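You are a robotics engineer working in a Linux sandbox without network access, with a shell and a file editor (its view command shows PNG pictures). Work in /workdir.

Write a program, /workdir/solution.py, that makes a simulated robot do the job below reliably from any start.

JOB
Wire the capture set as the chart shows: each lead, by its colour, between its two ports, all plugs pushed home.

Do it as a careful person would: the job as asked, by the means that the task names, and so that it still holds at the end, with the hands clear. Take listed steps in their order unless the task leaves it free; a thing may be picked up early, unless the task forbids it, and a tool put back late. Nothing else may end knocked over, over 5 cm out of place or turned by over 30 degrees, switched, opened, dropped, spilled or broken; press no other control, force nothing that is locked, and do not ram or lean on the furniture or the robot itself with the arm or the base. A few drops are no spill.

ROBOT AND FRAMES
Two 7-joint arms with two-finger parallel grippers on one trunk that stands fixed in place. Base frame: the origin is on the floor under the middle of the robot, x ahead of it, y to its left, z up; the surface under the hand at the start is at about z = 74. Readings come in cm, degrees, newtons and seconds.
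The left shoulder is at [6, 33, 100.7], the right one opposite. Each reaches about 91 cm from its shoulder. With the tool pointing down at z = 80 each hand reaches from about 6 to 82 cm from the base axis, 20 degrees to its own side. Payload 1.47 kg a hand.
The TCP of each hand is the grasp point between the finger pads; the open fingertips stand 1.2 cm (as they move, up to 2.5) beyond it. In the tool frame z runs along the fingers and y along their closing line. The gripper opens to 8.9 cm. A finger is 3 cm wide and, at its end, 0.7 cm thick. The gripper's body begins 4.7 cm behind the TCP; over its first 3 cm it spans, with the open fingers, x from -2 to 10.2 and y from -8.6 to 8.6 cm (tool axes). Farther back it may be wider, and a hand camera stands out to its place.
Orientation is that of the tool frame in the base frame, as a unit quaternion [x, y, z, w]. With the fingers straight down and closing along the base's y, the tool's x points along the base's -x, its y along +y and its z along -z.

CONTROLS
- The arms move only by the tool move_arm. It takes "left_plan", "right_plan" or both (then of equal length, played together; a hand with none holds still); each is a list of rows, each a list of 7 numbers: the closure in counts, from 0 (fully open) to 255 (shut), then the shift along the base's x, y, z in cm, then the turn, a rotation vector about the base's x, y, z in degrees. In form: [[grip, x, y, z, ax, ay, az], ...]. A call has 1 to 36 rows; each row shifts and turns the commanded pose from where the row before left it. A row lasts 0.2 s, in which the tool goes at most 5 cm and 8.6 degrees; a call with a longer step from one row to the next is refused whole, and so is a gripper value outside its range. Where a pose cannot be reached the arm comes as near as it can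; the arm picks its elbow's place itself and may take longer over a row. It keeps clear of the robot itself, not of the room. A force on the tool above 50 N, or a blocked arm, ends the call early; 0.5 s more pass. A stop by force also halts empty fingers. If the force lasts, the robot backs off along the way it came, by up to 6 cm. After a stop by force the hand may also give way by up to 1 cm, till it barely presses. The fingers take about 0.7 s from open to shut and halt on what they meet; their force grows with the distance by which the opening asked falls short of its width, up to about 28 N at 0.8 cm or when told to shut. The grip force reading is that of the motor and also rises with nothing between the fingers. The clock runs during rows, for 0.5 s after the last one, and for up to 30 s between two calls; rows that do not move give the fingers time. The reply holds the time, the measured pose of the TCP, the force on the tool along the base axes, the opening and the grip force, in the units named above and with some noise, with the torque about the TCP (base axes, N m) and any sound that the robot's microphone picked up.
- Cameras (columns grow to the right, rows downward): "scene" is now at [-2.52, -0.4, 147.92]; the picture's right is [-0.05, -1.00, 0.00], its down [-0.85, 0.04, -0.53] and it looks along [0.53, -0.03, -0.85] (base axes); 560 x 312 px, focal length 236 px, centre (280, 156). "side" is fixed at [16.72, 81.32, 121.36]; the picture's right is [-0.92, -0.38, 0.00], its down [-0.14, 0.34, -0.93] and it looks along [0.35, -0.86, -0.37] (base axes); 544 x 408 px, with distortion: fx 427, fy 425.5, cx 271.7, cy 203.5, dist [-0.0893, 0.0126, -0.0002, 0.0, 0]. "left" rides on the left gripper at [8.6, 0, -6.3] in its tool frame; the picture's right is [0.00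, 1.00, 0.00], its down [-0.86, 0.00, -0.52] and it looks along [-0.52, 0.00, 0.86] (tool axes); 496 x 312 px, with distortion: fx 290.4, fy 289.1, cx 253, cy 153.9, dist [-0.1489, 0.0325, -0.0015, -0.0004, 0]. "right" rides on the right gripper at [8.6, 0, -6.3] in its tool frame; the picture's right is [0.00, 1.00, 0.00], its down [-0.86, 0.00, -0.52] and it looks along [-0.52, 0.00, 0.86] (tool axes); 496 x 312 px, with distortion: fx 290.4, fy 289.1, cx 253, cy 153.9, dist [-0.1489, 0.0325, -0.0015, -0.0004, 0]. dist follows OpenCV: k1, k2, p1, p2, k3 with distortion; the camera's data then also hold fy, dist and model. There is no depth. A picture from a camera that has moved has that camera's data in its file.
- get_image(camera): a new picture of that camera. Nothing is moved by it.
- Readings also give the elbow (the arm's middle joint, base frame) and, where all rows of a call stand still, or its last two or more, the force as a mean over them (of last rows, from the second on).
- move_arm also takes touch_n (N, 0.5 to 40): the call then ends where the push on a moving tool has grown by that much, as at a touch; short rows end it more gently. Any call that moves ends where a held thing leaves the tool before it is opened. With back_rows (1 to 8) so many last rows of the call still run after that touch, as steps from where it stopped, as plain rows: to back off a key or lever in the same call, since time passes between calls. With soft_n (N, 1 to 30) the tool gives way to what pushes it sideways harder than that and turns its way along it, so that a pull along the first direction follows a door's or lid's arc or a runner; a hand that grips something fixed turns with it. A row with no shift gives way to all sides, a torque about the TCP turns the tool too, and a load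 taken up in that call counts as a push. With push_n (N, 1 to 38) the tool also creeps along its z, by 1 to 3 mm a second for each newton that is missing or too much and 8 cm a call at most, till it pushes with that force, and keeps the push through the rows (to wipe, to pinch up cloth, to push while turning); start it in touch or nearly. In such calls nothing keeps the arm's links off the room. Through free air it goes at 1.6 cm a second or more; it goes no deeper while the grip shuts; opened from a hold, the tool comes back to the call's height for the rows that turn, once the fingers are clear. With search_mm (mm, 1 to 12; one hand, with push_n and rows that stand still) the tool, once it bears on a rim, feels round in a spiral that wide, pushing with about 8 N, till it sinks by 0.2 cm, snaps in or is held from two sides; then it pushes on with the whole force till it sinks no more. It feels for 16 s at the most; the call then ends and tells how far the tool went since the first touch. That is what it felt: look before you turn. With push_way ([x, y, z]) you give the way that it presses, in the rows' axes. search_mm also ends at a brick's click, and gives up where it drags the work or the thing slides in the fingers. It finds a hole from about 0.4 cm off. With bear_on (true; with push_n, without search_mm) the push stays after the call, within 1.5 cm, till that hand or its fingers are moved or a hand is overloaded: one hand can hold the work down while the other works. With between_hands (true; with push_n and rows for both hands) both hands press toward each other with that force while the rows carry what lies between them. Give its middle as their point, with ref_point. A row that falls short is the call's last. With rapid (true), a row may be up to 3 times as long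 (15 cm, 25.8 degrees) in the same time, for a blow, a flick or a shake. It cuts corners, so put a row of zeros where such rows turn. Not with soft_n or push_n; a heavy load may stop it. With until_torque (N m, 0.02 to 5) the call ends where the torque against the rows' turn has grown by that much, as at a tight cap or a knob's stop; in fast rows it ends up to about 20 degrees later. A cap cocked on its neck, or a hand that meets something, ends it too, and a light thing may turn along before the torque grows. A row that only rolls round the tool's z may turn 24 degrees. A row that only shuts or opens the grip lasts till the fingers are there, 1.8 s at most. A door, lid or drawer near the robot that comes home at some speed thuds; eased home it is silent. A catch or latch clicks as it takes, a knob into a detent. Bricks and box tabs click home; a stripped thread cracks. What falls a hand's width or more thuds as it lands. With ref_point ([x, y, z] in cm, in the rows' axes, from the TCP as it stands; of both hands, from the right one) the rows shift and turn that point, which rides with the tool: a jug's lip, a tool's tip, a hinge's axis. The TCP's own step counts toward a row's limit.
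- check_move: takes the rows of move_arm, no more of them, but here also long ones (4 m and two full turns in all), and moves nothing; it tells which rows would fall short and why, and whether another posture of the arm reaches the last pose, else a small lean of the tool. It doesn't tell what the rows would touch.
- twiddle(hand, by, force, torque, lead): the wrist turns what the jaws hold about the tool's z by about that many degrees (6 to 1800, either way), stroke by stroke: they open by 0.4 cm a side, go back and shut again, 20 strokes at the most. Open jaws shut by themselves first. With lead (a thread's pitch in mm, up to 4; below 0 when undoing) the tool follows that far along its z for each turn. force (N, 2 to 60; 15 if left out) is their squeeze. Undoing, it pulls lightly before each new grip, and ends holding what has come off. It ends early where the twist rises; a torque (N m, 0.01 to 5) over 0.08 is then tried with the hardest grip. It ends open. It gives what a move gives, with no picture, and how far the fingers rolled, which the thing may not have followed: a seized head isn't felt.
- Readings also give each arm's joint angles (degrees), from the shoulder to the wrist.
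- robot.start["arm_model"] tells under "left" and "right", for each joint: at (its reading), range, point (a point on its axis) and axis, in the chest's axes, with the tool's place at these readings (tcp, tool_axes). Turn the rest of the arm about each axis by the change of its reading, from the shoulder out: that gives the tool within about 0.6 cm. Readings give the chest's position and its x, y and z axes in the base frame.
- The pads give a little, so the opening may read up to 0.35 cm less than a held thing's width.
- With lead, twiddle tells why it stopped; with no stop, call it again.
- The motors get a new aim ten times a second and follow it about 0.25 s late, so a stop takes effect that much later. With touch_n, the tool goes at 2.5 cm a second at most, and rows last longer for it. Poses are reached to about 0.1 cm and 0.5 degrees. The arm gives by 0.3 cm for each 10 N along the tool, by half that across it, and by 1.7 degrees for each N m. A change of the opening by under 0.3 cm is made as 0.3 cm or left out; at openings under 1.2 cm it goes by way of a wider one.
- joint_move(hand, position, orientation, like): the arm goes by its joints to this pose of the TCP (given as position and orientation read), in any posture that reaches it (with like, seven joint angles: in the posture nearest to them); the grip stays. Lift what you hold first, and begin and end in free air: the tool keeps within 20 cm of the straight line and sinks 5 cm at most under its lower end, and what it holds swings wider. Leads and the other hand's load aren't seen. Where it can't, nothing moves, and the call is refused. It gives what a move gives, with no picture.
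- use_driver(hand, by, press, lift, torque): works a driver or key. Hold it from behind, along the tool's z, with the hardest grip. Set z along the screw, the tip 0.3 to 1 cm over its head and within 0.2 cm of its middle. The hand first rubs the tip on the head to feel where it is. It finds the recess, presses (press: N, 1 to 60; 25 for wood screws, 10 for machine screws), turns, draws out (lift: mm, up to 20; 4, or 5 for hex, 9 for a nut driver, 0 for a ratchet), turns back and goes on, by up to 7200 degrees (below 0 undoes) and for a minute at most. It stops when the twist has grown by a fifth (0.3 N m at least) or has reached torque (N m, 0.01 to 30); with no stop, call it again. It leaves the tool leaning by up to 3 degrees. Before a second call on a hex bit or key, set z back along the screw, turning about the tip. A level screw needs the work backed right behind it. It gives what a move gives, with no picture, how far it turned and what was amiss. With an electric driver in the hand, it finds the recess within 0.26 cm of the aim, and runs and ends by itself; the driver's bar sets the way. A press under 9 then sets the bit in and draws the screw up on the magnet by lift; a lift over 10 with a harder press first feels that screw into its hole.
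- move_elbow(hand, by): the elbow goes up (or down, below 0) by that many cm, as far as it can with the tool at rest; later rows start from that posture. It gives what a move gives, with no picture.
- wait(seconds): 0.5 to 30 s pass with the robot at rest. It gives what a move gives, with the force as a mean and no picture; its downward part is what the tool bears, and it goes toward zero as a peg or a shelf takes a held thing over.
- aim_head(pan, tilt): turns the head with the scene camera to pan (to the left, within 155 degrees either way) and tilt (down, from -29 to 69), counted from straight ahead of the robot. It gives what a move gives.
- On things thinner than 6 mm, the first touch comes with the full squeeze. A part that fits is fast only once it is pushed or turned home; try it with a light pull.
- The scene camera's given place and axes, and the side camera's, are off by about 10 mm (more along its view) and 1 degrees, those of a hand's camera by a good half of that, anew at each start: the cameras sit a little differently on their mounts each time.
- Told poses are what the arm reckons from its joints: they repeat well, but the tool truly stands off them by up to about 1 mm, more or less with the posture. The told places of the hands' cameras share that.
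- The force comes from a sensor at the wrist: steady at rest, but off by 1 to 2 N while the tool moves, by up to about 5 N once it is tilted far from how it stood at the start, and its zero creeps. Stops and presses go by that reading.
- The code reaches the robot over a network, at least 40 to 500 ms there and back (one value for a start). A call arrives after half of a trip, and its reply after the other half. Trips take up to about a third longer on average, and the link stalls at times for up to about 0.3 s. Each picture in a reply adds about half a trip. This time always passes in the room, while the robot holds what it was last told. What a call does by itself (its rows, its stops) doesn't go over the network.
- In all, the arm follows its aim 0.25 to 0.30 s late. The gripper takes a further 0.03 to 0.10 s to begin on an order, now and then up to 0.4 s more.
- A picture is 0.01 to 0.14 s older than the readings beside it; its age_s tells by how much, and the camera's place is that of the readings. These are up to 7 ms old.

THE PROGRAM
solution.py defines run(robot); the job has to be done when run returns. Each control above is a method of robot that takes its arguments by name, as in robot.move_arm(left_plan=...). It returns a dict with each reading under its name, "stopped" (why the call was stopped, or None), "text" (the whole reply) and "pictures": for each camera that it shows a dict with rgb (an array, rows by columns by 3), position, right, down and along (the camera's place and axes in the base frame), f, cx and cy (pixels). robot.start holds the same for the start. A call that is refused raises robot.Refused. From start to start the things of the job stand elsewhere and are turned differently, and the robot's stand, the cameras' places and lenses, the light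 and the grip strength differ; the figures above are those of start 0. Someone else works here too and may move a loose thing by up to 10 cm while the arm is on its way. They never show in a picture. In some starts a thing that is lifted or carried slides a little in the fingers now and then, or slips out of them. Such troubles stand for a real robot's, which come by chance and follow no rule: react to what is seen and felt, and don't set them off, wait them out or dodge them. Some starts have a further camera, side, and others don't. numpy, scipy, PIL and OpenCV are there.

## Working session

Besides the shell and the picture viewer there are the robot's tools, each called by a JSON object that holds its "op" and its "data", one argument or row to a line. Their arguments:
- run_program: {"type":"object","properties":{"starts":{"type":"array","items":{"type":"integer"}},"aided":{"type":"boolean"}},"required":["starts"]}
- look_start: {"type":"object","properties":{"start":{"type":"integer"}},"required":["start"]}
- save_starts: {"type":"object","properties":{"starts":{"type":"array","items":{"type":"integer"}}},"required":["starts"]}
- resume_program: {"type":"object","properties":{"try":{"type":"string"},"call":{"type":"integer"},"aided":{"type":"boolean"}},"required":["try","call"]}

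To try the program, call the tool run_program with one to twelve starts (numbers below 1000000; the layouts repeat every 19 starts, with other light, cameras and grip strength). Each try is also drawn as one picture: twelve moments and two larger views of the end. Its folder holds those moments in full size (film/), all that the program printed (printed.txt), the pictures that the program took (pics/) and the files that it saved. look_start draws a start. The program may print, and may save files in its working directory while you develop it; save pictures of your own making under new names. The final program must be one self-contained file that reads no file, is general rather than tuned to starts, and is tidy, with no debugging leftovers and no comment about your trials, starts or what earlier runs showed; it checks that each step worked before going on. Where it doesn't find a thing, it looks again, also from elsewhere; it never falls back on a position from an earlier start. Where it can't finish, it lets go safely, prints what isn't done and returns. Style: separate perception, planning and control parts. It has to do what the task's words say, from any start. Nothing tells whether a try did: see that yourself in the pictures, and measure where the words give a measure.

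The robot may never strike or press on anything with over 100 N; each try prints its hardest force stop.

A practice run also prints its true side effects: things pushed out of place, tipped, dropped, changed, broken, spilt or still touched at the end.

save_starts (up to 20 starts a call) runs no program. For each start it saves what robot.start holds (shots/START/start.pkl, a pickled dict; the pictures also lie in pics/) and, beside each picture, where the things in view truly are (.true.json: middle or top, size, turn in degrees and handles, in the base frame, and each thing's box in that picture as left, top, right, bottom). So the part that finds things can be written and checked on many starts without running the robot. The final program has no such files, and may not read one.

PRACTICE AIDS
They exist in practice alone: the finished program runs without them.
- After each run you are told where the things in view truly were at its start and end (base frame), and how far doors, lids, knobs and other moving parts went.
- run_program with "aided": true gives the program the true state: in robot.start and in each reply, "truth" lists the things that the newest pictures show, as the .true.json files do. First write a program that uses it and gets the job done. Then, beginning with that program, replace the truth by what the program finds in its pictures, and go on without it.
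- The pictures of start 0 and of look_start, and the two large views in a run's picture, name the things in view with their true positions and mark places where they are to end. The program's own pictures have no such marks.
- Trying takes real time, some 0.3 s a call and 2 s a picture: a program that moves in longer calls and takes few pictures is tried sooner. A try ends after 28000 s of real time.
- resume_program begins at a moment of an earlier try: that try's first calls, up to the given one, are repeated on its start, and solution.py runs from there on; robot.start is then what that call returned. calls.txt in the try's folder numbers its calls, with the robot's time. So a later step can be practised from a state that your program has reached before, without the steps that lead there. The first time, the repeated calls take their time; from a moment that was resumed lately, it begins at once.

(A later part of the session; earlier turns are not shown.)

```bash
cd /workdir; cat src/e_plan.py
```

```text
# ======================================================================================
# Planning: postures
# ======================================================================================


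def within_reach(side, points, way=-UP):
    """Whether this hand, pointing that way, reaches the points and stays clear of the robot itself."""
    span = np.linalg.norm(points - way * WRIST_BEHIND_TCP - SHOULDER * [1, SIDES[side], 1], axis=-1)
    clear = (from_other_arm(side, points) > 20) & (points[..., 0] > NEAREST_X)
    return (span > WRIST_REACH[0]) & (span < WRIST_REACH[1]) & clear


def from_other_arm(side, points):
    return np.linalg.norm((points - SHOULDER * [1, -SIDES[side], 1])[..., :2], axis=-1)


def glide_steps(start, end, step, turn):
    """The number of equal steps from one pose to another, and the shift and the turn of each."""
    shift, swing = end[0] - start[0], (end[1] * start[1].inv()).as_rotvec(degrees=True)
    count = int(max(1, np.ceil(np.linalg.norm(shift) / step), np.ceil(np.linalg.norm(swing) / turn)))
    return count, shift / count, swing / count


class Kinematics:
    """An arm's joints, for many postures at once. Like the arm itself, they follow the tool with the
    least turning."""
    EASY_LOW = np.array([-60, -90, -10, 25, -100, -30, -155.0])
    EASY_HIGH = np.array([130, 90, -10, 160, 100, 150, 155.0])
    ELBOW_ROOM = (12.0, 52.0)
    LEVER = 20.0

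    def __init__(self, side, start):
        model, chest, chest_axes = start["arm_model"][side], start["chest position"], np.array(start["chest axes"])
        self.side = side
        self.zero = np.array(model["at"], float)
        self.points = np.array(model["point"]) @ chest_axes + chest
        self.axes = unit(np.array(model["axis"]) @ chest_axes)
        self.tcp = np.array(model["tcp"]) @ chest_axes + chest
        self.tool = (np.array(model["tool_axes"]) @ chest_axes).T
        self.low, self.high = np.array(model["range"], float).T + [[2], [-2]]

    def forward(self, postures, pose):
        """By how much the tool misses a pose; a point on each joint's axis; how each joint moves the tool."""
        turns = Rotation.from_rotvec((self.axes * (postures - self.zero)[..., None]).reshape(-1, 3), degrees=True)
        turns = turns.as_matrix().reshape(len(postures), -1, 3, 3)
        frame, shift, points, axes = np.tile(np.eye(3), (len(postures), 1, 1)), 0, [], []
        for k, (point, axis) in enumerate(zip(self.points, self.axes)):
            points.append(frame @ point + shift)
            axes.append(frame @ axis)
            frame = frame @ turns[:, k]
            shift = points[-1] - frame @ point
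        tcp, points, axes = frame @ self.tcp + shift, np.stack(points, 1), np.stack(axes, 1)
        askew = (pose[1] * Rotation.from_matrix(frame @ self.tool).inv()).as_rotvec()
        return (np.c_[pose[0] - tcp, self.LEVER * askew], points,
                np.concatenate([np.cross(axes, tcp[:, None] - points), self.LEVER * axes], 2))

    def toward(self, postures, pose, free):
        """The postures after one step toward a pose with the free joints."""
        miss, _, effects = self.forward(postures, pose)
        effects = effects * free[..., None]
        damped = effects.transpose(0, 2, 1) @ effects + np.eye(6)
        step = np.degrees(effects @ np.linalg.solve(damped, miss[..., None]))[..., 0]
        return postures + step / np.maximum(np.abs(step).max(1, keepdims=True) / 25, 1)

    def follow(self, postures, pose):
        for _ in range(2):
            wished = self.toward(postures, pose, np.ones_like(postures))
            postures = np.clip(wished, self.low, self.high)
            if (postures != wished).any():
                postures = np.clip(self.toward(postures, pose, postures == wished), self.low, self.high)
        return postures

    def effort(self, postures, pose):
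        """How hard each posture is on the arm: over 100 where it falls short or crowds something."""
        miss, points, _ = self.forward(postures, pose)
        strain = (postures - np.clip(postures, self.EASY_LOW, self.EASY_HIGH)) * [1, 1, 0.2, 1, 1, 1, 1]
        at_stop = np.maximum(6 - np.minimum(postures - self.low, self.high - postures), 0)
        elbow = points[:, 3, 1] * SIDES[self.side]
        elbow_out = np.maximum(self.ELBOW_ROOM[0] - elbow, elbow - self.ELBOW_ROOM[1])
        crowded = (elbow_out > 0) | (from_other_arm(self.side, np.vstack([points[0, 5], pose[0]])).min() < 17)
        return (np.linalg.norm(strain, axis=1) + 3 * at_stop.max(1) + 3 * np.maximum(elbow_out + 8, 0)
                + 300 * np.linalg.norm(miss, axis=1) + 100 * crowded)

    def postures(self, pose):
        """Postures that hold the tool at a pose, with the elbow swung from far on one side to far on the other."""
        pair, onward, found = np.array([[45.0, 0, -10, 100, 0, 80, 0]] * 2), np.outer([1, -1], np.eye(7)[2]), []
        for _ in range(16):
            pair = self.toward(pair, pose, np.arange(7) != 2)
        for _ in range(14):
            found.append(pair)
            idle = np.linalg.svd(self.forward(pair, pose)[2])[0][..., -1]
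            onward = idle * np.sign((idle * onward).sum(1, keepdims=True))
            pair = self.toward(pair + 14 * onward, pose, np.ones(7))
        found = np.array([pair[0] for pair in found[:0:-1]] + [pair[1] for pair in found])
        return np.c_[found[:, :-1], wrap(found[:, -1])]

    def course(self, poses):
        """The posture to begin in for going through the poses, and the greatest effort on the way.
        A posture counts as hard where one that differs a little from it would fail."""
        postures = first = self.follow(np.clip(self.postures(poses[0]), self.low, self.high), poses[0])
        efforts = self.effort(postures, poses[0])
        for start, end in itertools.pairwise(poses):
            count, shift, swing = glide_steps(start, end, 8, 15)
            for k in range(1, count + 1) if efforts.min() < 100 else []:
                pose = start[0] + k * shift, Rotation.from_rotvec(k * swing, degrees=True) * start[1]
                postures = self.follow(postures, pose)
                efforts = np.maximum(efforts, self.effort(postures, pose))
        efforts = np.maximum(efforts, np.minimum(0.7 * ndimage.maximum_filter1d(efforts, 3), 80))
        return first[efforts.argmin()], efforts.min()


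def above(bench, pose):
    """The pose, raised to where the hand passes over everything on the bench."""
    return np.array([*pose[0][:2], max(pose[0][2], bench.height + 19)]), pose[1]


def raised(pose, height, back=0.0):
    return pose[0] + [-back, 0, height], pose[1]


def tilted(pose, pivot, angle):
    """A pose that faces along x, turned nose up about a point."""
    turn = Rotation.from_euler("y", -angle, degrees=True)
    return pivot + turn.apply(pose[0] - pivot), turn * pose[1]


def camera_pose(place, yaw, tilt):
    """The tool's pose that puts its camera at a place, looking tilt degrees ahead of straight down."""
    rotation = tool_rotation(yaw, tilt - 31)
    return place - rotation.apply(CAMERA_ORIGIN), rotation


# ======================================================================================
# Planning: grasps
# ======================================================================================

PLUG_PITCH = 5.0
PLUG_PLAY = 1.2


def plug_grasp(plug):
    """The tool's pose that holds a plug from behind, the fingers just short of its front and its underside."""
    lean = np.radians(PLUG_PITCH)
    ahead = FINGERTIP * np.sin(lean) + FINGER_HALF_WIDTH * np.cos(lean)
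    below = FINGERTIP * np.cos(lean) + FINGER_HALF_WIDTH * np.sin(lean)
    offset = [plug.kind.length / 2 - 0.5 - ahead, 0, below + 0.13 - plug.kind.height / 2]
    return plug.points(offset), tool_rotation(plug.yaw, plug.pitch + PLUG_PITCH)


def home_grasp(colour, port):
    """The tool's pose that holds a plug home in its port."""
    return plug_grasp(seated_plug(colour, port))


def hands_for_plug(colour, plug, port):
    poses = plug_grasp(plug), home_grasp(colour, port)
    return {side for side in SIDES if all(within_reach(side, at, turn.apply([0, 0, 1])) for at, turn in poses)}


def finger_zone(plug):
    """The part of the bench that has to be bare for taking a plug."""
    side = (plug.kind.width + PLUG_PLAY) / 2 + FINGER_THICKNESS
    return placed(patch((-2.2, 2.0), (-side, side), 0.5), plug.centre, plug.yaw)


def overhead_cost(bench, from_clutter, point, yaw, gap):
    """How badly the gripper's body and camera crowd other things when the fingers are down at a point."""
    side = 4.6 + 0.45 * gap
    outline = np.vstack([patch((-2, 2), (-side, side), 1), patch((-10.2, -2), (-2.5, 2.5), 1)])
    room = bench.read(from_clutter, placed(outline, point, yaw))
    return 3 * max(1.2 - room.min(), 0) + 3 * np.sqrt((room < 0.1).sum())


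def tightness(room):
    """The cost of coming down on a cable with only this much room beside the fingers."""
    return np.where(room < 0.15, np.inf, 8 * np.maximum(0.5 - room, 0))


@dataclass
class Pinch:
    """A place to take a cable, with the tool's yaw, the fingers' opening and the outline that they cover."""
    point: np.ndarray
    yaw: float
    gap: float
    jaws: np.ndarray
    off_middle: float
    cost: float

    def pose(self, height):
        """The tool's pose with the fingertips this far above the bench."""
        return self.point + UP * (height + FINGERTIP - CABLE_LEVEL), tool_rotation(self.yaw)

    def is_near(self, other, within=2.5, turn=50):
        return np.linalg.norm(self.point - other.point) < within and abs(wrap(self.yaw - other.yaw)) < turn


def find_pinches(bench, lead, from_clutter, from_others, most_off_middle):
    """Places about the middle of a lead's cable where the fingers find room, the best first. A loop
    is shunned, as it would stay on the finger inside it."""
    count, span, square = len(lead.cable), int(FINGER_HALF_WIDTH / CABLE_STEP), patch((-1, 1), (-1, 1))
    own, area, looped, pinches = cKDTree(lead.cable[:, :2]), lead.area, lead.looped, []
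    for k in range(2 * span, count - 2 * span, 2):
        off_middle = abs(k - count // 2) * CABLE_STEP
        chord = lead.cable[[k - span, k + span]]
        point, along = (chord.mean(0) + lead.cable[k]) / 2, bearing(chord[1] - chord[0])
        if off_middle > most_off_middle or looped[k] or point[0] < bench.front - 0.5:
            continue
        far = cKDTree(np.delete(area, np.s_[max(k - 5 * span, 0):min(k + 5 * span, count)], 0)[:, :2])
        for gap in (1.4, 1.8, 2.2):
            jaws = placed(square * [FINGER_HALF_WIDTH, gap / 2 + FINGER_THICKNESS, 0], point, along)
            pads = placed(square[np.abs(square[:, 1]) == 1] * [FINGER_HALF_WIDTH, gap / 2, 0], point, along)
            room = min(bench.read(from_others, jaws).min(), far.query(jaws[:, :2])[0].min() - CABLE_RADIUS)
            own_room = own.query(pads[:, :2])[0].min() - CABLE_RADIUS
            cost = (0.4 * min(off_middle, 4 + 0.2 * off_middle) + tightness(room)
                    + tightness(own_room + 0.25) - 0.5 * own_room)
            if np.isfinite(cost):
                for yaw in (along, along + 180):
                    overhead = overhead_cost(bench, from_clutter, point, yaw, gap)
                    pinches.append(Pinch(point, yaw, gap, jaws, off_middle, cost + overhead))
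    return sorted(pinches, key=lambda pinch: pinch.cost)


def free_spot(bench, colour, port):
    """Where to put down a plug that is drawn out of a port: the place behind it with the most room."""
    room = bench.distance_to((bench.bare < 0.5) & (ndimage.maximum_filter(bench.shares[colour], 5) < 0.1))
    plugs = [Plug(KINDS[colour], np.array([*(port.place + shift)[:2], bench.height + KINDS[colour].height / 2]), 0.0)
             for shift in patch((-17, -10), (-6, 6), 1)]

    def worth(plug):
        return min(bench.read(room, finger_zone(plug)).min(), 3) - 0.1 * abs(plug.centre - port.place)[1]

    return max(plugs, key=worth)


# ======================================================================================
# Planning: moving a lead
# ======================================================================================

HANG = 20.5
HANG_HALF_WIDTH = 5.5
LAID_REACH = 17.7
LAID_SPREAD = 9.0
LEAST_SLANT = 50


def plain_lead(colour, plugs):
    """A lead whose cable lies in a plain U behind two plugs."""
    first, second = (plug.tail for plug in plugs)
    depth = (CABLE_LENGTH - 0.5 * np.linalg.norm(first - second)) / 2
    angles = np.linspace(0, np.pi, 60)[:, None]
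    cable = ((first + second) / 2 + np.cos(angles) * (first - second) / 2
             - np.abs(np.sin(angles)) ** 0.8 * depth * heading(plugs[0].yaw))
    return Lead(colour, plugs, evenly_spaced(cable, CABLE_STEP))


@dataclass(eq=False)
class Site:
    """A place to carry a lead to: where the middle of its cable comes to lie, and the way its plugs point.
    A lead lands flat only if it hangs from near its middle and is laid down across the fingers."""
    point: np.ndarray
    yaw: float
    most_off_middle = 3.0

    def outcome(self, lead):
        centres = placed([(LAID_REACH - 0.4, side * LAID_SPREAD / 2, 0) for side in (1, -1)], self.point, self.yaw)
        return plain_lead(lead.colour, [Plug(KINDS[lead.colour], centre, self.yaw) for centre in centres])

    def reached(self, side, points):
        """For each point of a cable, whether this hand can take it here."""
        poses = self.point + np.array([UP * FINGERTIP, heading(self.yaw) * LAID_REACH + UP * (HANG + 8)])
        lifted = np.array([points + UP * FINGERTIP, points + [6, 0, HANG + 8]])
        return within_reach(side, poses).all() & within_reach(side, lifted).all(0)

    def courses(self, lead, pinch, bench, from_clutter):
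        """The courses that may be taken, each with its cost: the tool may swing either way round, and rise
        to one side so that the hanging lead keeps clear of other things."""
        slant = wrap(lead.inward - pinch.yaw)
        short = wrap(self.yaw - pinch.yaw - np.copysign(np.clip(abs(slant), LEAST_SLANT, 180 - LEAST_SLANT), slant))
        for swing, aside in itertools.product((short, short - np.copysign(360, short)), (0, 3.5, -3.5, 7, -7)):
            peel, over, _ = course = self.course(lead, pinch, swing, aside)
            hanging = np.array([at + turn.apply(patch((-HANG_HALF_WIDTH, HANG_HALF_WIDTH), (0, 0), 1))
                                for at, turn in peel + over])
            room = bench.read(from_clutter, np.linspace(hanging[:-1], hanging[1:], 6)).min()
            if not aside or peel[-1][0][0] > max(bench.front + 4.5, NEAREST_X + 2.5):
                yield abs(swing) / 300 + 0.08 * abs(aside) + max(3 - room, 0), course

    def course(self, lead, pinch, swing=0.0, aside=0.0):
        """The tool's poses for peeling a lead off the bench, taking it over, and laying it down plugs first."""
        start = pinch.pose(0)[0]
        to_plugs = (np.mean([plug.centre for plug in lead.plugs], axis=0) - pinch.point) * [1, 1, 0]
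< truncated lines 291-308 >
...s=0) - pinch.point
        _, over, lay = Site(pinch.point, bearing(to_plugs)).course(lead, pinch)
        return over[-1:] + lay[:-1]


@dataclass(eq=False)
class Tug:
    """A short drag over the bench, for a lead whose middle can't be got at: a turn about a pivot, and a shift."""
    pivot: np.ndarray
    turn: float
    shift: np.ndarray
    most_off_middle = 13.0

    def moved(self, points, share=1.0):
        return placed(points - self.pivot, self.pivot + share * self.shift, share * self.turn)

    def outcome(self, lead):
        plugs = [replace(plug, centre=self.moved(plug.centre), yaw=plug.yaw + self.turn) for plug in lead.plugs]
        return Lead(lead.colour, plugs, self.moved(lead.cable))

    def reached(self, side, points):
        return within_reach(side, np.array([points, self.moved(points)]) + UP * FINGERTIP).all(0)

    def courses(self, lead, pinch, bench, from_clutter):
        poses = [(self.moved(pinch.pose(height)[0], share), tool_rotation(pinch.yaw + self.turn * share))
                 for share, height in ((0, 1), (0.5, 1), (1, 1), (1, 0.3))]
        yield 0.0, (poses[:1], poses[1:3], poses[2:])

    @staticmethod
    def way_back(lead, pinch):
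        return [pinch.pose(1)]


def find_sites(bench, ports, lead, from_clutter):
    """Places for laying a lead: lanes that head for the ports, and places crosswise beside them."""
    face, left, right = ports[0].place[0], ports[0].place[1], ports[-1].place[1]
    level = bench.height + CABLE_RADIUS

    def usable(site):
        crowded = min(overhead_cost(bench, from_clutter, site.point, site.yaw + quarter, 2.2) for quarter in (90, -90))
        return (any(site.reached(side, site.point) for side in SIDES) and not crowded
                and bench.read(from_clutter, site.outcome(lead).area).min() > 2)

    sites = [Site(np.array([face - 28, y, level]), 0.0) for y in np.arange(right - 2, left + 1, 2.0)]
    for side, end in ((1, left), (-1, right)):
        for beyond, yaw in ((0, 90), (3, 90), (7, 90), (24, -90), (28, -90), (33, -90)):
            choices = [Site(np.array([face - back, end + side * beyond, level]), side * yaw)
                       for back in (23.5, 22, 20.5)]
            sites += list(filter(usable, choices))[:1]
    return list(filter(usable, sites))


def find_tugs(bench, lead, from_clutter):
    """Tugs that bring a lead no nearer to the things around it than is safe."""
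    pivot = np.mean([plug.centre for plug in lead.plugs], axis=0)
    tugs = [Tug(pivot, turn, np.array([ahead, 0.0, 0.0]))
            for turn, ahead in itertools.product((0, 16, -16, 30, -30), (0, 4, -4)) if turn or ahead]
    least = min(bench.read(from_clutter, lead.area).min(), 1.5)
    return [tug for tug in tugs if bench.read(from_clutter, tug.outcome(lead).area).min() >= least]


Way = collections.namedtuple("Way", "cost arm pinch course posture")
MOST_WAYS_TRIED = 150


def choose_way(bench, clutter, lead, move, arms, gone=(), favoured=None):
    """The best way for one of these arms to make a move with a lead, once the leads of some colours are
    gone; None if there is none. Pinches near a favoured one are preferred."""
    from_clutter, from_others = bench.distance_to(clutter), bench.room_among(clutter, set(KINDS) - {lead.colour, *gone})
    pinches, ways, best = [], [], None
    for pinch in find_pinches(bench, lead, from_clutter, from_others, move.most_off_middle):
        alike = any(pinch.is_near(other, within=0.8, turn=90) for other in pinches)
        if not alike and any(move.reached(arm.side, pinch.point) for arm in arms):
            pinches.append(pinch)
    for pinch in pinches[:24]:
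        elsewhere = bool(favoured and not pinch.is_near(favoured))
        for cost, course in move.courses(lead, pinch, bench, from_clutter):
            end, turn = course[-1][-1]
            cost += pinch.cost + elsewhere + overhead_cost(bench, from_clutter, end, tool_yaw(turn), pinch.gap)
            ways += [Way(cost + 0.2 * arm.parked, arm, pinch, course, None)
                     for arm in arms if move.reached(arm.side, pinch.point)]
    for way in sorted(ways, key=lambda way: way.cost)[:MOST_WAYS_TRIED]:
        if way.cost >= (best.cost if best else 10):
            break
        down, (peel, over, lay) = way.pinch.pose(0), way.course
        posture, effort = way.arm.kinematics.course([above(bench, down), down, peel[-1], *over, *lay[::3]])
        if effort < 100 and not (best and best.cost < way.cost + effort / 40):
            best = way._replace(cost=way.cost + effort / 40, posture=posture)
    return best


# ======================================================================================
# Planning: the order of work
# ======================================================================================


def distance(first, second):
    return cKDTree(first[:, :2]).query(second[:, :2])[0].min()


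def first_move(lead, ports):
    """The cost of wiring a lead in the best order, the plug to begin with, and its port. That plug should
    neither drag the other one along nor end close before it, and the lead should not end twisted."""
    moves = []
    for (plug, other), (port, other_port) in itertools.product(*map(itertools.permutations, (lead.plugs, ports))):
        stretch = np.linalg.norm(seated_plug(lead.colour, port).tail - other.tail)
        side = np.sign(plug.centre[1] - other.centre[1])
        beside, twisted = side * (port.place[1] - other.centre[1]), side * (port.place[1] - other_port.place[1]) < 0
        reached = hands_for_plug(lead.colour, plug, port) and hands_for_plug(lead.colour, other, other_port)
        cost = (0.01 * stretch + 0.2 * max(stretch - 22, 0) + 0.6 * np.clip(8 - beside, 0, 8) + 2.5 * twisted
                + 20 * (not reached))
        moves.append((cost, plug, port))
    return min(moves, key=lambda move: move[0])


HERE, WIRED = "here", "wired"


class Order:
    """Finds the cheapest run of moves and wirings that gets the loose leads into their ports.

    A lie is a lead's colour with where it is: HERE as it lies now, after a Tug, at a Site, or WIRED.
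    covers holds the colours of an upper and a lower lead, surcharges are keyed by a colour and a deed,
    and barred holds the steps that are ruled out, each a lie and a move.
    """

    def __init__(self, bench, leads, ports, row, clutter, covers, surcharges):
        self.bench, self.leads, self.ports, self.covers, self.surcharges = bench, leads, ports, covers, surcharges
        self.from_clutter = bench.distance_to(clutter)
        self.from_fixed = bench.room_among(clutter, set(KINDS) - set(leads))
        self.sites = find_sites(bench, row, next(iter(leads.values())), self.from_clutter)
        self.barred = set()
        for name in ("shape", "area", "tugs", "is_covered", "plug_room", "in_the_way", "wiring", "crowding", "is_at",
                     "hands", "pinches", "pinch_costs", "pinch_room"):
            setattr(self, name, functools.cache(getattr(self, name)))

    def shape(self, lie):
        colour, at = lie
        if at == WIRED:
            return plain_lead(colour, [seated_plug(colour, port) for port in self.ports[colour]])
        return self.leads[colour] if at == HERE else at.outcome(self.leads[colour])

    def area(self, lie):
        return self.shape(lie).area

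    def tugs(self, colour):
        return find_tugs(self.bench, self.leads[colour], self.from_clutter)

    @staticmethod
    def scatter(lie):
        """By how much a lead may come to lie otherwise than its shape."""
        return 0.0 if lie[1] in (HERE, WIRED) else 1.2

    def is_covered(self, lie, other):
        if (other[0], lie[0]) not in self.covers or any(isinstance(at, Site) or at == WIRED for _, at in (lie, other)):
            return False
        return distance(self.area(lie), self.area(other)) < 0.5

    def plug_room(self, lie, other=None):
        """The cost of taking a lead's plugs next to another lead, or next to what is fixed."""
        zone = np.vstack([finger_zone(plug) for plug in self.shape(lie).plugs])
        room = distance(self.area(other), zone) if other else self.bench.read(self.from_fixed, zone).min()
        return 6 * max(0.8 - room, 0) + (0 if lie[1] == HERE else 0.5 * max(2.3 - room, 0))

    def in_the_way(self, lie, other):
        """The cost of another loose lead lying where this one passes on its way to its ports."""
        swept = ConvexHull(np.vstack([self.area(lie), self.area((lie[0], WIRED))])[:, :2]).equations
        beside = (self.area(other)[:, :2] @ swept[:, :2].T + swept[:, 2]).max(1).min()
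        return 1.5 * np.clip(0.3 + self.scatter(other) - beside, 0, 4) + 8 * self.is_covered(lie, other)

    def wiring(self, lie):
        """The cost of wiring a lead, apart from the other loose leads."""
        lead = self.shape(lie)
        askew = max(abs(wrap(plug.yaw)) for plug in lead.plugs)
        cramped = min(distance(finger_zone(plug), np.vstack([lead.cable[16:-16], other.area]))
                      for plug, other in itertools.permutations(lead.plugs))
        overhead = sum(overhead_cost(self.bench, self.from_clutter, plug.centre - 2 * heading(plug.yaw), plug.yaw,
                                     plug.kind.width + PLUG_PLAY) for plug in lead.plugs)
        cost = (first_move(lead, self.ports[lead.colour])[0] + overhead + 0.03 * max(askew - 40, 0)
                + 6 * max(0.6 - cramped, 0) + self.plug_room(lie))
        if lie[1] == HERE:
            under_cable = min(self.bench.read(self.from_fixed, plug.top).min() for plug in lead.plugs) < 0.1
            cost += 5 * under_cable + self.surcharges[lead.colour, "wire"]
        return cost

    def crowding(self, lie, other):
        """The cost of bringing a lead to lie next to another loose one, with the fingers at its middle."""
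        lead = self.shape(lie)
        finger_room = distance(self.area(other), lead.middle[None]) - self.scatter(other)
        if isinstance(lie[1], Tug):
            return max(2 - distance(self.area(other), lead.cable[32:-32]), 0)
        room = distance(self.area(other), self.area(lie))
        return 0.5 * max(2 + self.scatter(other) - room, 0) + max(3.5 - finger_room, 0) if room > 0.6 else np.inf

    def is_at(self, colour, site):
        """Whether a lead already lies as it would at a site, and about as well."""
        away = cKDTree(self.area((colour, site))[:, :2]).query(self.area((colour, HERE))[:, :2])[0]
        return away.max() < 3 and self.wiring((colour, HERE)) < self.wiring((colour, site)) + 1.5

    def hands(self, site):
        return {side for side in SIDES if site.reached(side, site.point)}

    def pinches(self, lie, most_off_middle):
        return find_pinches(self.bench, self.shape(lie), self.from_clutter, self.from_fixed, most_off_middle)

    def pinch_costs(self, lie, move):
        """For each pinch of a lead, the cost of making a move with it."""
        pinches = self.pinches(lie, move.most_off_middle)
        points = np.reshape([pinch.point for pinch in pinches], (-1, 3))
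        reached = np.any([move.reached(side, points) for side in SIDES], axis=0)
        return np.where(reached, [max(pinch.cost, 0) for pinch in pinches], np.inf)

    def pinch_room(self, lie, most_off_middle, other):
        """For each pinch of a lead, the cost of another lead lying near it."""
        jaws = np.array([pinch.jaws[:, :2] for pinch in self.pinches(lie, most_off_middle)])
        if not len(jaws) or distance(self.area(lie), self.area(other)) > 5:
            return 0.0
        room = cKDTree(self.area(other)[:, :2]).query(jaws, distance_upper_bound=2)[0].min(1)
        return tightness(room - CABLE_RADIUS - 0.5 * self.scatter(lie))

    def lifting(self, lie, move, others):
        """The cost of taking a lead up for a move."""
        colour, at = lie
        cost = 1 + self.surcharges[colour, "move"]
        if isinstance(at, Site):
            return cost if at is not move and self.hands(at) & self.hands(move) else np.inf
        if (lie, move) in self.barred or at == HERE and isinstance(move, Site) and self.is_at(colour, move):
            return np.inf
        pinching = (self.pinch_costs(lie, move)
                    + sum(self.pinch_room(lie, move.most_off_middle, other) for other in others))
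        tangle = 2 * sum(self.is_covered(lie, other) for other in others) + self.leads[colour].is_looped
        return (cost + pinching.min(initial=np.inf) + (4 if isinstance(move, Site) else 2) * tangle
                + self.surcharges[colour, type(move)] * (at == HERE))

    def bar(self, lie, move, within):
        """Rules a step out, together with those that go to within a distance of the same place."""
        self.barred |= {(lie, move)} | {(lie, site) for site in self.sites if isinstance(move, Site)
                                        and site.yaw == move.yaw and np.linalg.norm(site.point - move.point) < within}

    def steps(self, state):
        """The steps that can follow a state, each a lie and a move or WIRED, with their costs."""
        for lie in state:
            colour, at = lie
            if at == WIRED:
                continue
            others = [other for other in state if other != lie]
            loose = [other for other in others if other[1] != WIRED]
            yield lie, WIRED, (self.wiring(lie) + sum(self.plug_room(lie, other) for other in others)
                               + sum(self.in_the_way(lie, other) for other in loose))
            costs = {site: self.lifting(lie, site, others) for site in self.sites}
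            if at == HERE and min(costs.values(), default=np.inf) > 4 + self.surcharges[colour, "move"]:
                costs |= {tug: self.lifting(lie, tug, others) for tug in self.tugs(colour)}
            for move, cost in costs.items():
                if np.isfinite(cost):
                    yield lie, move, cost + sum(self.crowding((colour, move), other) for other in loose)

    def best(self):
        """The cheapest run of steps."""
        def least_left(state):
            return sum(min(self.wiring(lie), 1.2) for lie in state if lie[1] != WIRED)

        done, ties = set(), itertools.count(1)
        queue = [(0.0, 0, 0.0, tuple((colour, HERE) for colour in self.leads), ())]
        while True:
            _, _, cost, state, run = heapq.heappop(queue)
            if all(at == WIRED for _, at in state):
                DEBUG.append((round(float(cost), 2), len(done), " ".join(_show((lie[0], move)) for lie, move in run)))
                return run
            if state in done:
                continue
            done.add(state)
            for lie, move, price in self.steps(state):
                after = tuple((lie[0], move) if old == lie else old for old in state)
                if np.isfinite(price) and after not in done:
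                    total = cost + price
                    heapq.heappush(queue, (total + least_left(after), next(ties), total, after, (*run, (lie, move))))
```

```bash
cd /workdir; cat src/f_arm.py
```

```text
# ======================================================================================
# Control: the arms
# ======================================================================================

MOST_PUSH = 20.0


class Setback(Exception):
    """A step did not work; the job may go on after a fresh look."""


class Arm:
    """One arm with its gripper and its camera."""

    def __init__(self, robot, side):
        self.robot, self.side, self.reading = robot, side, robot.start
        self.kinematics = Kinematics(side, robot.start)
        self.closure = 0.0
        self.parked = self.heard_snap = False
        self.idle_force = np.zeros(3)
        self.mount_error = self.bench_chroma = None

    @property
    def position(self):
        return np.array(self.reading[f"{self.side}_position"])

    @property
    def rotation(self):
        return Rotation.from_quat(self.reading[f"{self.side}_orientation"])

    @property
    def pose(self):
        return self.position, self.rotation

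    @property
    def gap(self):
        return self.reading[f"{self.side}_finger_gap"]

    @property
    def force(self):
        force = self.reading.get(f"{self.side}_mean force", self.reading[f"{self.side}_contact_force"])
        return force - self.idle_force

    def row(self, shift=(0, 0, 0), swing=(0, 0, 0)):
        return [self.closure, *map(float, shift), *map(float, swing)]

    def still(self, count):
        return [self.row()] * count

    def rows(self, poses, step):
        """Rows that lead through the poses in straight lines."""
        rows = []
        for start, end in itertools.pairwise([self.pose, *poses]):
            count, shift, swing = glide_steps(start, end, step, 8)
            rows += [self.row(shift, swing)] * count
        return rows

    def play(self, rows, **options):
        """Plays rows; returns why they were stopped, if they were."""
        self.parked = False
        for first in range(0, len(rows), 36):
            self.reading = self.robot.move_arm(**{f"{self.side}_plan": rows[first:first + 36]}, **options)
            self.heard_snap |= "snap" in str(self.reading.get("heard"))
            if self.reading["stopped"]:
                return self.reading["stopped"]
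        return None

    def glide(self, *poses, step=3.0, rest=0, within=0.8, **options):
        """Goes through poses in free air, and has to end within that distance of the last."""
        stopped = self.play(self.rows(poses, step) + self.still(rest), **options)
        if not stopped and np.linalg.norm(self.position - poses[-1][0]) > within / 3:
            stopped = self.play(self.rows(poses[-1:], step) + self.still(rest), **options)
        if stopped or np.linalg.norm(self.position - poses[-1][0]) > within:
            raise Setback(f"the {self.side} hand did not get where it was sent: {stopped or 'out of reach'}")

    def descend(self, pose):
        """Glides down among the things on the bench, ready to stop at a touch."""
        self.glide(pose, step=0.5, touch_n=5)

    def shift(self, by, step=3.0):
        """Goes by that much in free air, or as far as it can."""
        stopped = self.play(self.rows([(self.position + by, self.rotation)], step))
        if stopped:
            raise Setback(f"the {self.side} hand was stopped: {stopped}")

    def feel_to(self, pose, step=0.2, force=3.0):
        """Goes slowly to a pose; tells whether it touched something on the way."""
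        return bool(self.play(self.rows([pose], step), touch_n=force))

    def grip(self, gap):
        closure = float(np.interp(gap, [0, 1.56, 2.63, 3.67, 5.38, FULLY_OPEN], [255, 210, 180, 150, 100, 0]))
        if closure != self.closure:
            self.closure = closure
            self.play(self.still(2))

    @contextlib.contextmanager
    def holding(self, way_back):
        """While this lasts, a setback puts what is still held back where it was taken, by way of these poses."""
        origin = self.pose
        try:
            yield
        except Setback:
            self.play(self.still(4))
            if self.gap > 0.1:
                up = np.r_[self.position[:2], max(self.position[2], way_back[0][0][2])], self.rotation
                if not self.play(self.rows([up, *way_back], 1.5)):
                    self.feel_to(origin, step=0.3)
            raise

    def prepare_push(self):
        """Takes the force at rest as zero and begins to listen for a snap."""
        self.play(self.still(3))
        self.idle_force = self.idle_force + self.force
        self.heard_snap = False

    def push(self, farthest, rim=-np.inf):
        """Pushes the held plug along x in small steps, giving way to the sides, until it snaps, bears the
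        most force, is at the farthest x, or is held up before the rim's x. Then it eases off."""
        aim = self.position
        for _ in range(16):
            shift = np.r_[np.clip(0.08 * (MOST_PUSH + 2 + self.force[0]), 0.1, 0.35), 0.05 * self.force[1:]]
            stopped = self.play([self.row(shift)] + self.still(2))
            aim, x, push = aim + shift, self.position[0], -self.force[0]
            DEBUG.append(('   step', self.position - [farthest - 0.6, 0, 0], self.force.round(), self.heard_snap))
            if stopped or self.heard_snap or x > farthest or push > (MOST_PUSH if x > rim else MOST_PUSH / 2):
                break
        self.play(([] if stopped else [self.row(self.position - aim)]) + self.still(2))
        DEBUG.append(('   eased', self.force.round()))

    def feel_for_hole(self):
        self.play(self.still(3), push_n=9, push_way=[1, 0, 0], search_mm=5)
        DEBUG.append(('search', self.position, self.force, self.reading.get(f'the {self.side} tool went since the first touch'), (self.reading['stopped'] or '')[28:90]))

    def is_near(self, pose, posture):
        """Whether a short glide brings the arm to a pose, and about into a posture."""
        postures = np.array([self.reading[f"{self.side}_joint angles"], posture])
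        own, wished = self.kinematics.follow(self.kinematics.follow(postures, pose), pose)
        return not self.parked and np.linalg.norm(self.position - pose[0]) < 8 and np.abs(own - wished).max() < 7

    def travel(self, pose, posture=None):
        """Goes by the joints to a pose high above the bench; tells whether there was a way."""
        like = self.kinematics.course([pose])[0] if posture is None else posture
        try:
            self.reading = self.robot.joint_move(hand=self.side, position=pose[0].tolist(),
                                                 orientation=pose[1].as_quat().tolist(), like=like.tolist())
        except self.robot.Refused:
            return False
        self.parked = False
        if self.reading["stopped"]:
            raise Setback(f"the {self.side} arm was stopped: {self.reading['stopped']}")
        return True

    def picture(self):
        return self.robot.get_image(camera=self.side)["pictures"][self.side]

    def pictures_open_and_shut(self):
        pictures = {}
        for gap in (0, FULLY_OPEN) if self.closure > 127 else (FULLY_OPEN, 0):
            self.grip(gap)
            pictures[gap] = self.picture()
        return pictures[FULLY_OPEN], pictures[0]

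    def view(self, picture=None):
        return View(picture or self.picture(), self.mount_error, self.bench_chroma)


class Hands:
    """The two arms: one works at a time, while the other waits high up at its own side."""

    def __init__(self, robot, bench):
        self.arms = [Arm(robot, side) for side in SIDES]
        self.bench = bench

    def travel(self, arm, pose, posture=None):
        """Takes an arm to a high pose, if need be by way of a place over the middle of the bench."""
        rise = above(self.bench, arm.pose)[0] - arm.position
        if rise[2] > 1:
            arm.shift(rise)
        if not arm.travel(pose, posture):
            between = np.array([40, 12 * SIDES[arm.side], self.bench.height + 36]), tool_rotation(45 * SIDES[arm.side])
            if not (arm.travel(between) and arm.travel(pose, posture)):
                raise Setback(f"the {arm.side} arm found no way")

    def park(self, arm):
        if not arm.parked:
            self.travel(arm, (np.array([27.0, 42 * SIDES[arm.side], 136]), tool_rotation(70 * SIDES[arm.side])))
            arm.parked = True

    def ways(self, courses):
        """The ways to go through one of these courses of poses, the easiest first: each an arm, the
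        course's number and the posture to begin in."""
        found = []
        for arm, (number, poses) in itertools.product(self.arms, enumerate(courses)):
            posture, effort = arm.kinematics.course([above(self.bench, poses[0]), *poses])
            if effort < 100:
                found.append((effort + 15 * arm.parked, arm, number, posture))
        return [way[1:] for way in sorted(found, key=lambda way: way[0])]

    def bring(self, arm, pose, posture, gap=None):
        """Brings an arm to a pose from above, with the other one out of its way and the fingers at a gap."""
        for other in self.arms:
            if other is not arm:
                self.park(other)
        if arm.mount_error is None:
            self.calibrate(arm)
        if gap:
            arm.grip(gap)
        if not arm.is_near(pose, posture):
            self.travel(arm, above(self.bench, pose), posture)
        if np.linalg.norm(arm.position - pose[0]) > 0.3 or (pose[1] * arm.rotation.inv()).magnitude() > 0.03:
            arm.glide(pose, rest=1)

    def go(self, *poses, gap=None):
        """Brings the arm that does it most easily to one of these poses, and returns that arm."""
        for arm, number, posture in self.ways([[pose] for pose in poses]):
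            with contextlib.suppress(Setback):
                self.bring(arm, poses[number], posture, gap)
                return arm
        raise Setback("no arm gets to that place")

    def calibrate(self, arm):
        """Learns how an arm's camera sits and what colour the bench has in it, with the fingers seen
        against the bench."""
        for x, y in ((36, 0), (33, 8), (39, -8), (31, -14)):
            pose = np.array([x, y, self.bench.height + 34]), tool_rotation(0, -40)
            self.travel(arm, pose)
            pictures = arm.pictures_open_and_shut()
            error = find_mount_error(*pictures)
            if error is not None:
                arm.mount_error = error - told_mount_error(pictures[0], arm.pose)
                DEBUG.append(('mount', arm.side, error, arm.mount_error[2]))
                arm.bench_chroma = bench_colour(past_the_fingers(*pictures), pose[0] - UP * 34)
                return
        raise Setback(f"the {arm.side} camera does not show its fingers clearly")

    def let_go(self):
        """Whatever went wrong: opens the fingers if they hold something, and gets clear."""
        for arm in self.arms:
            if not arm.parked:
                arm.play(arm.still(1))
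                if arm.closure == 255:
                    arm.grip(arm.gap + 1.0)
                arm.play(arm.rows([above(self.bench, arm.pose)], 2))
```

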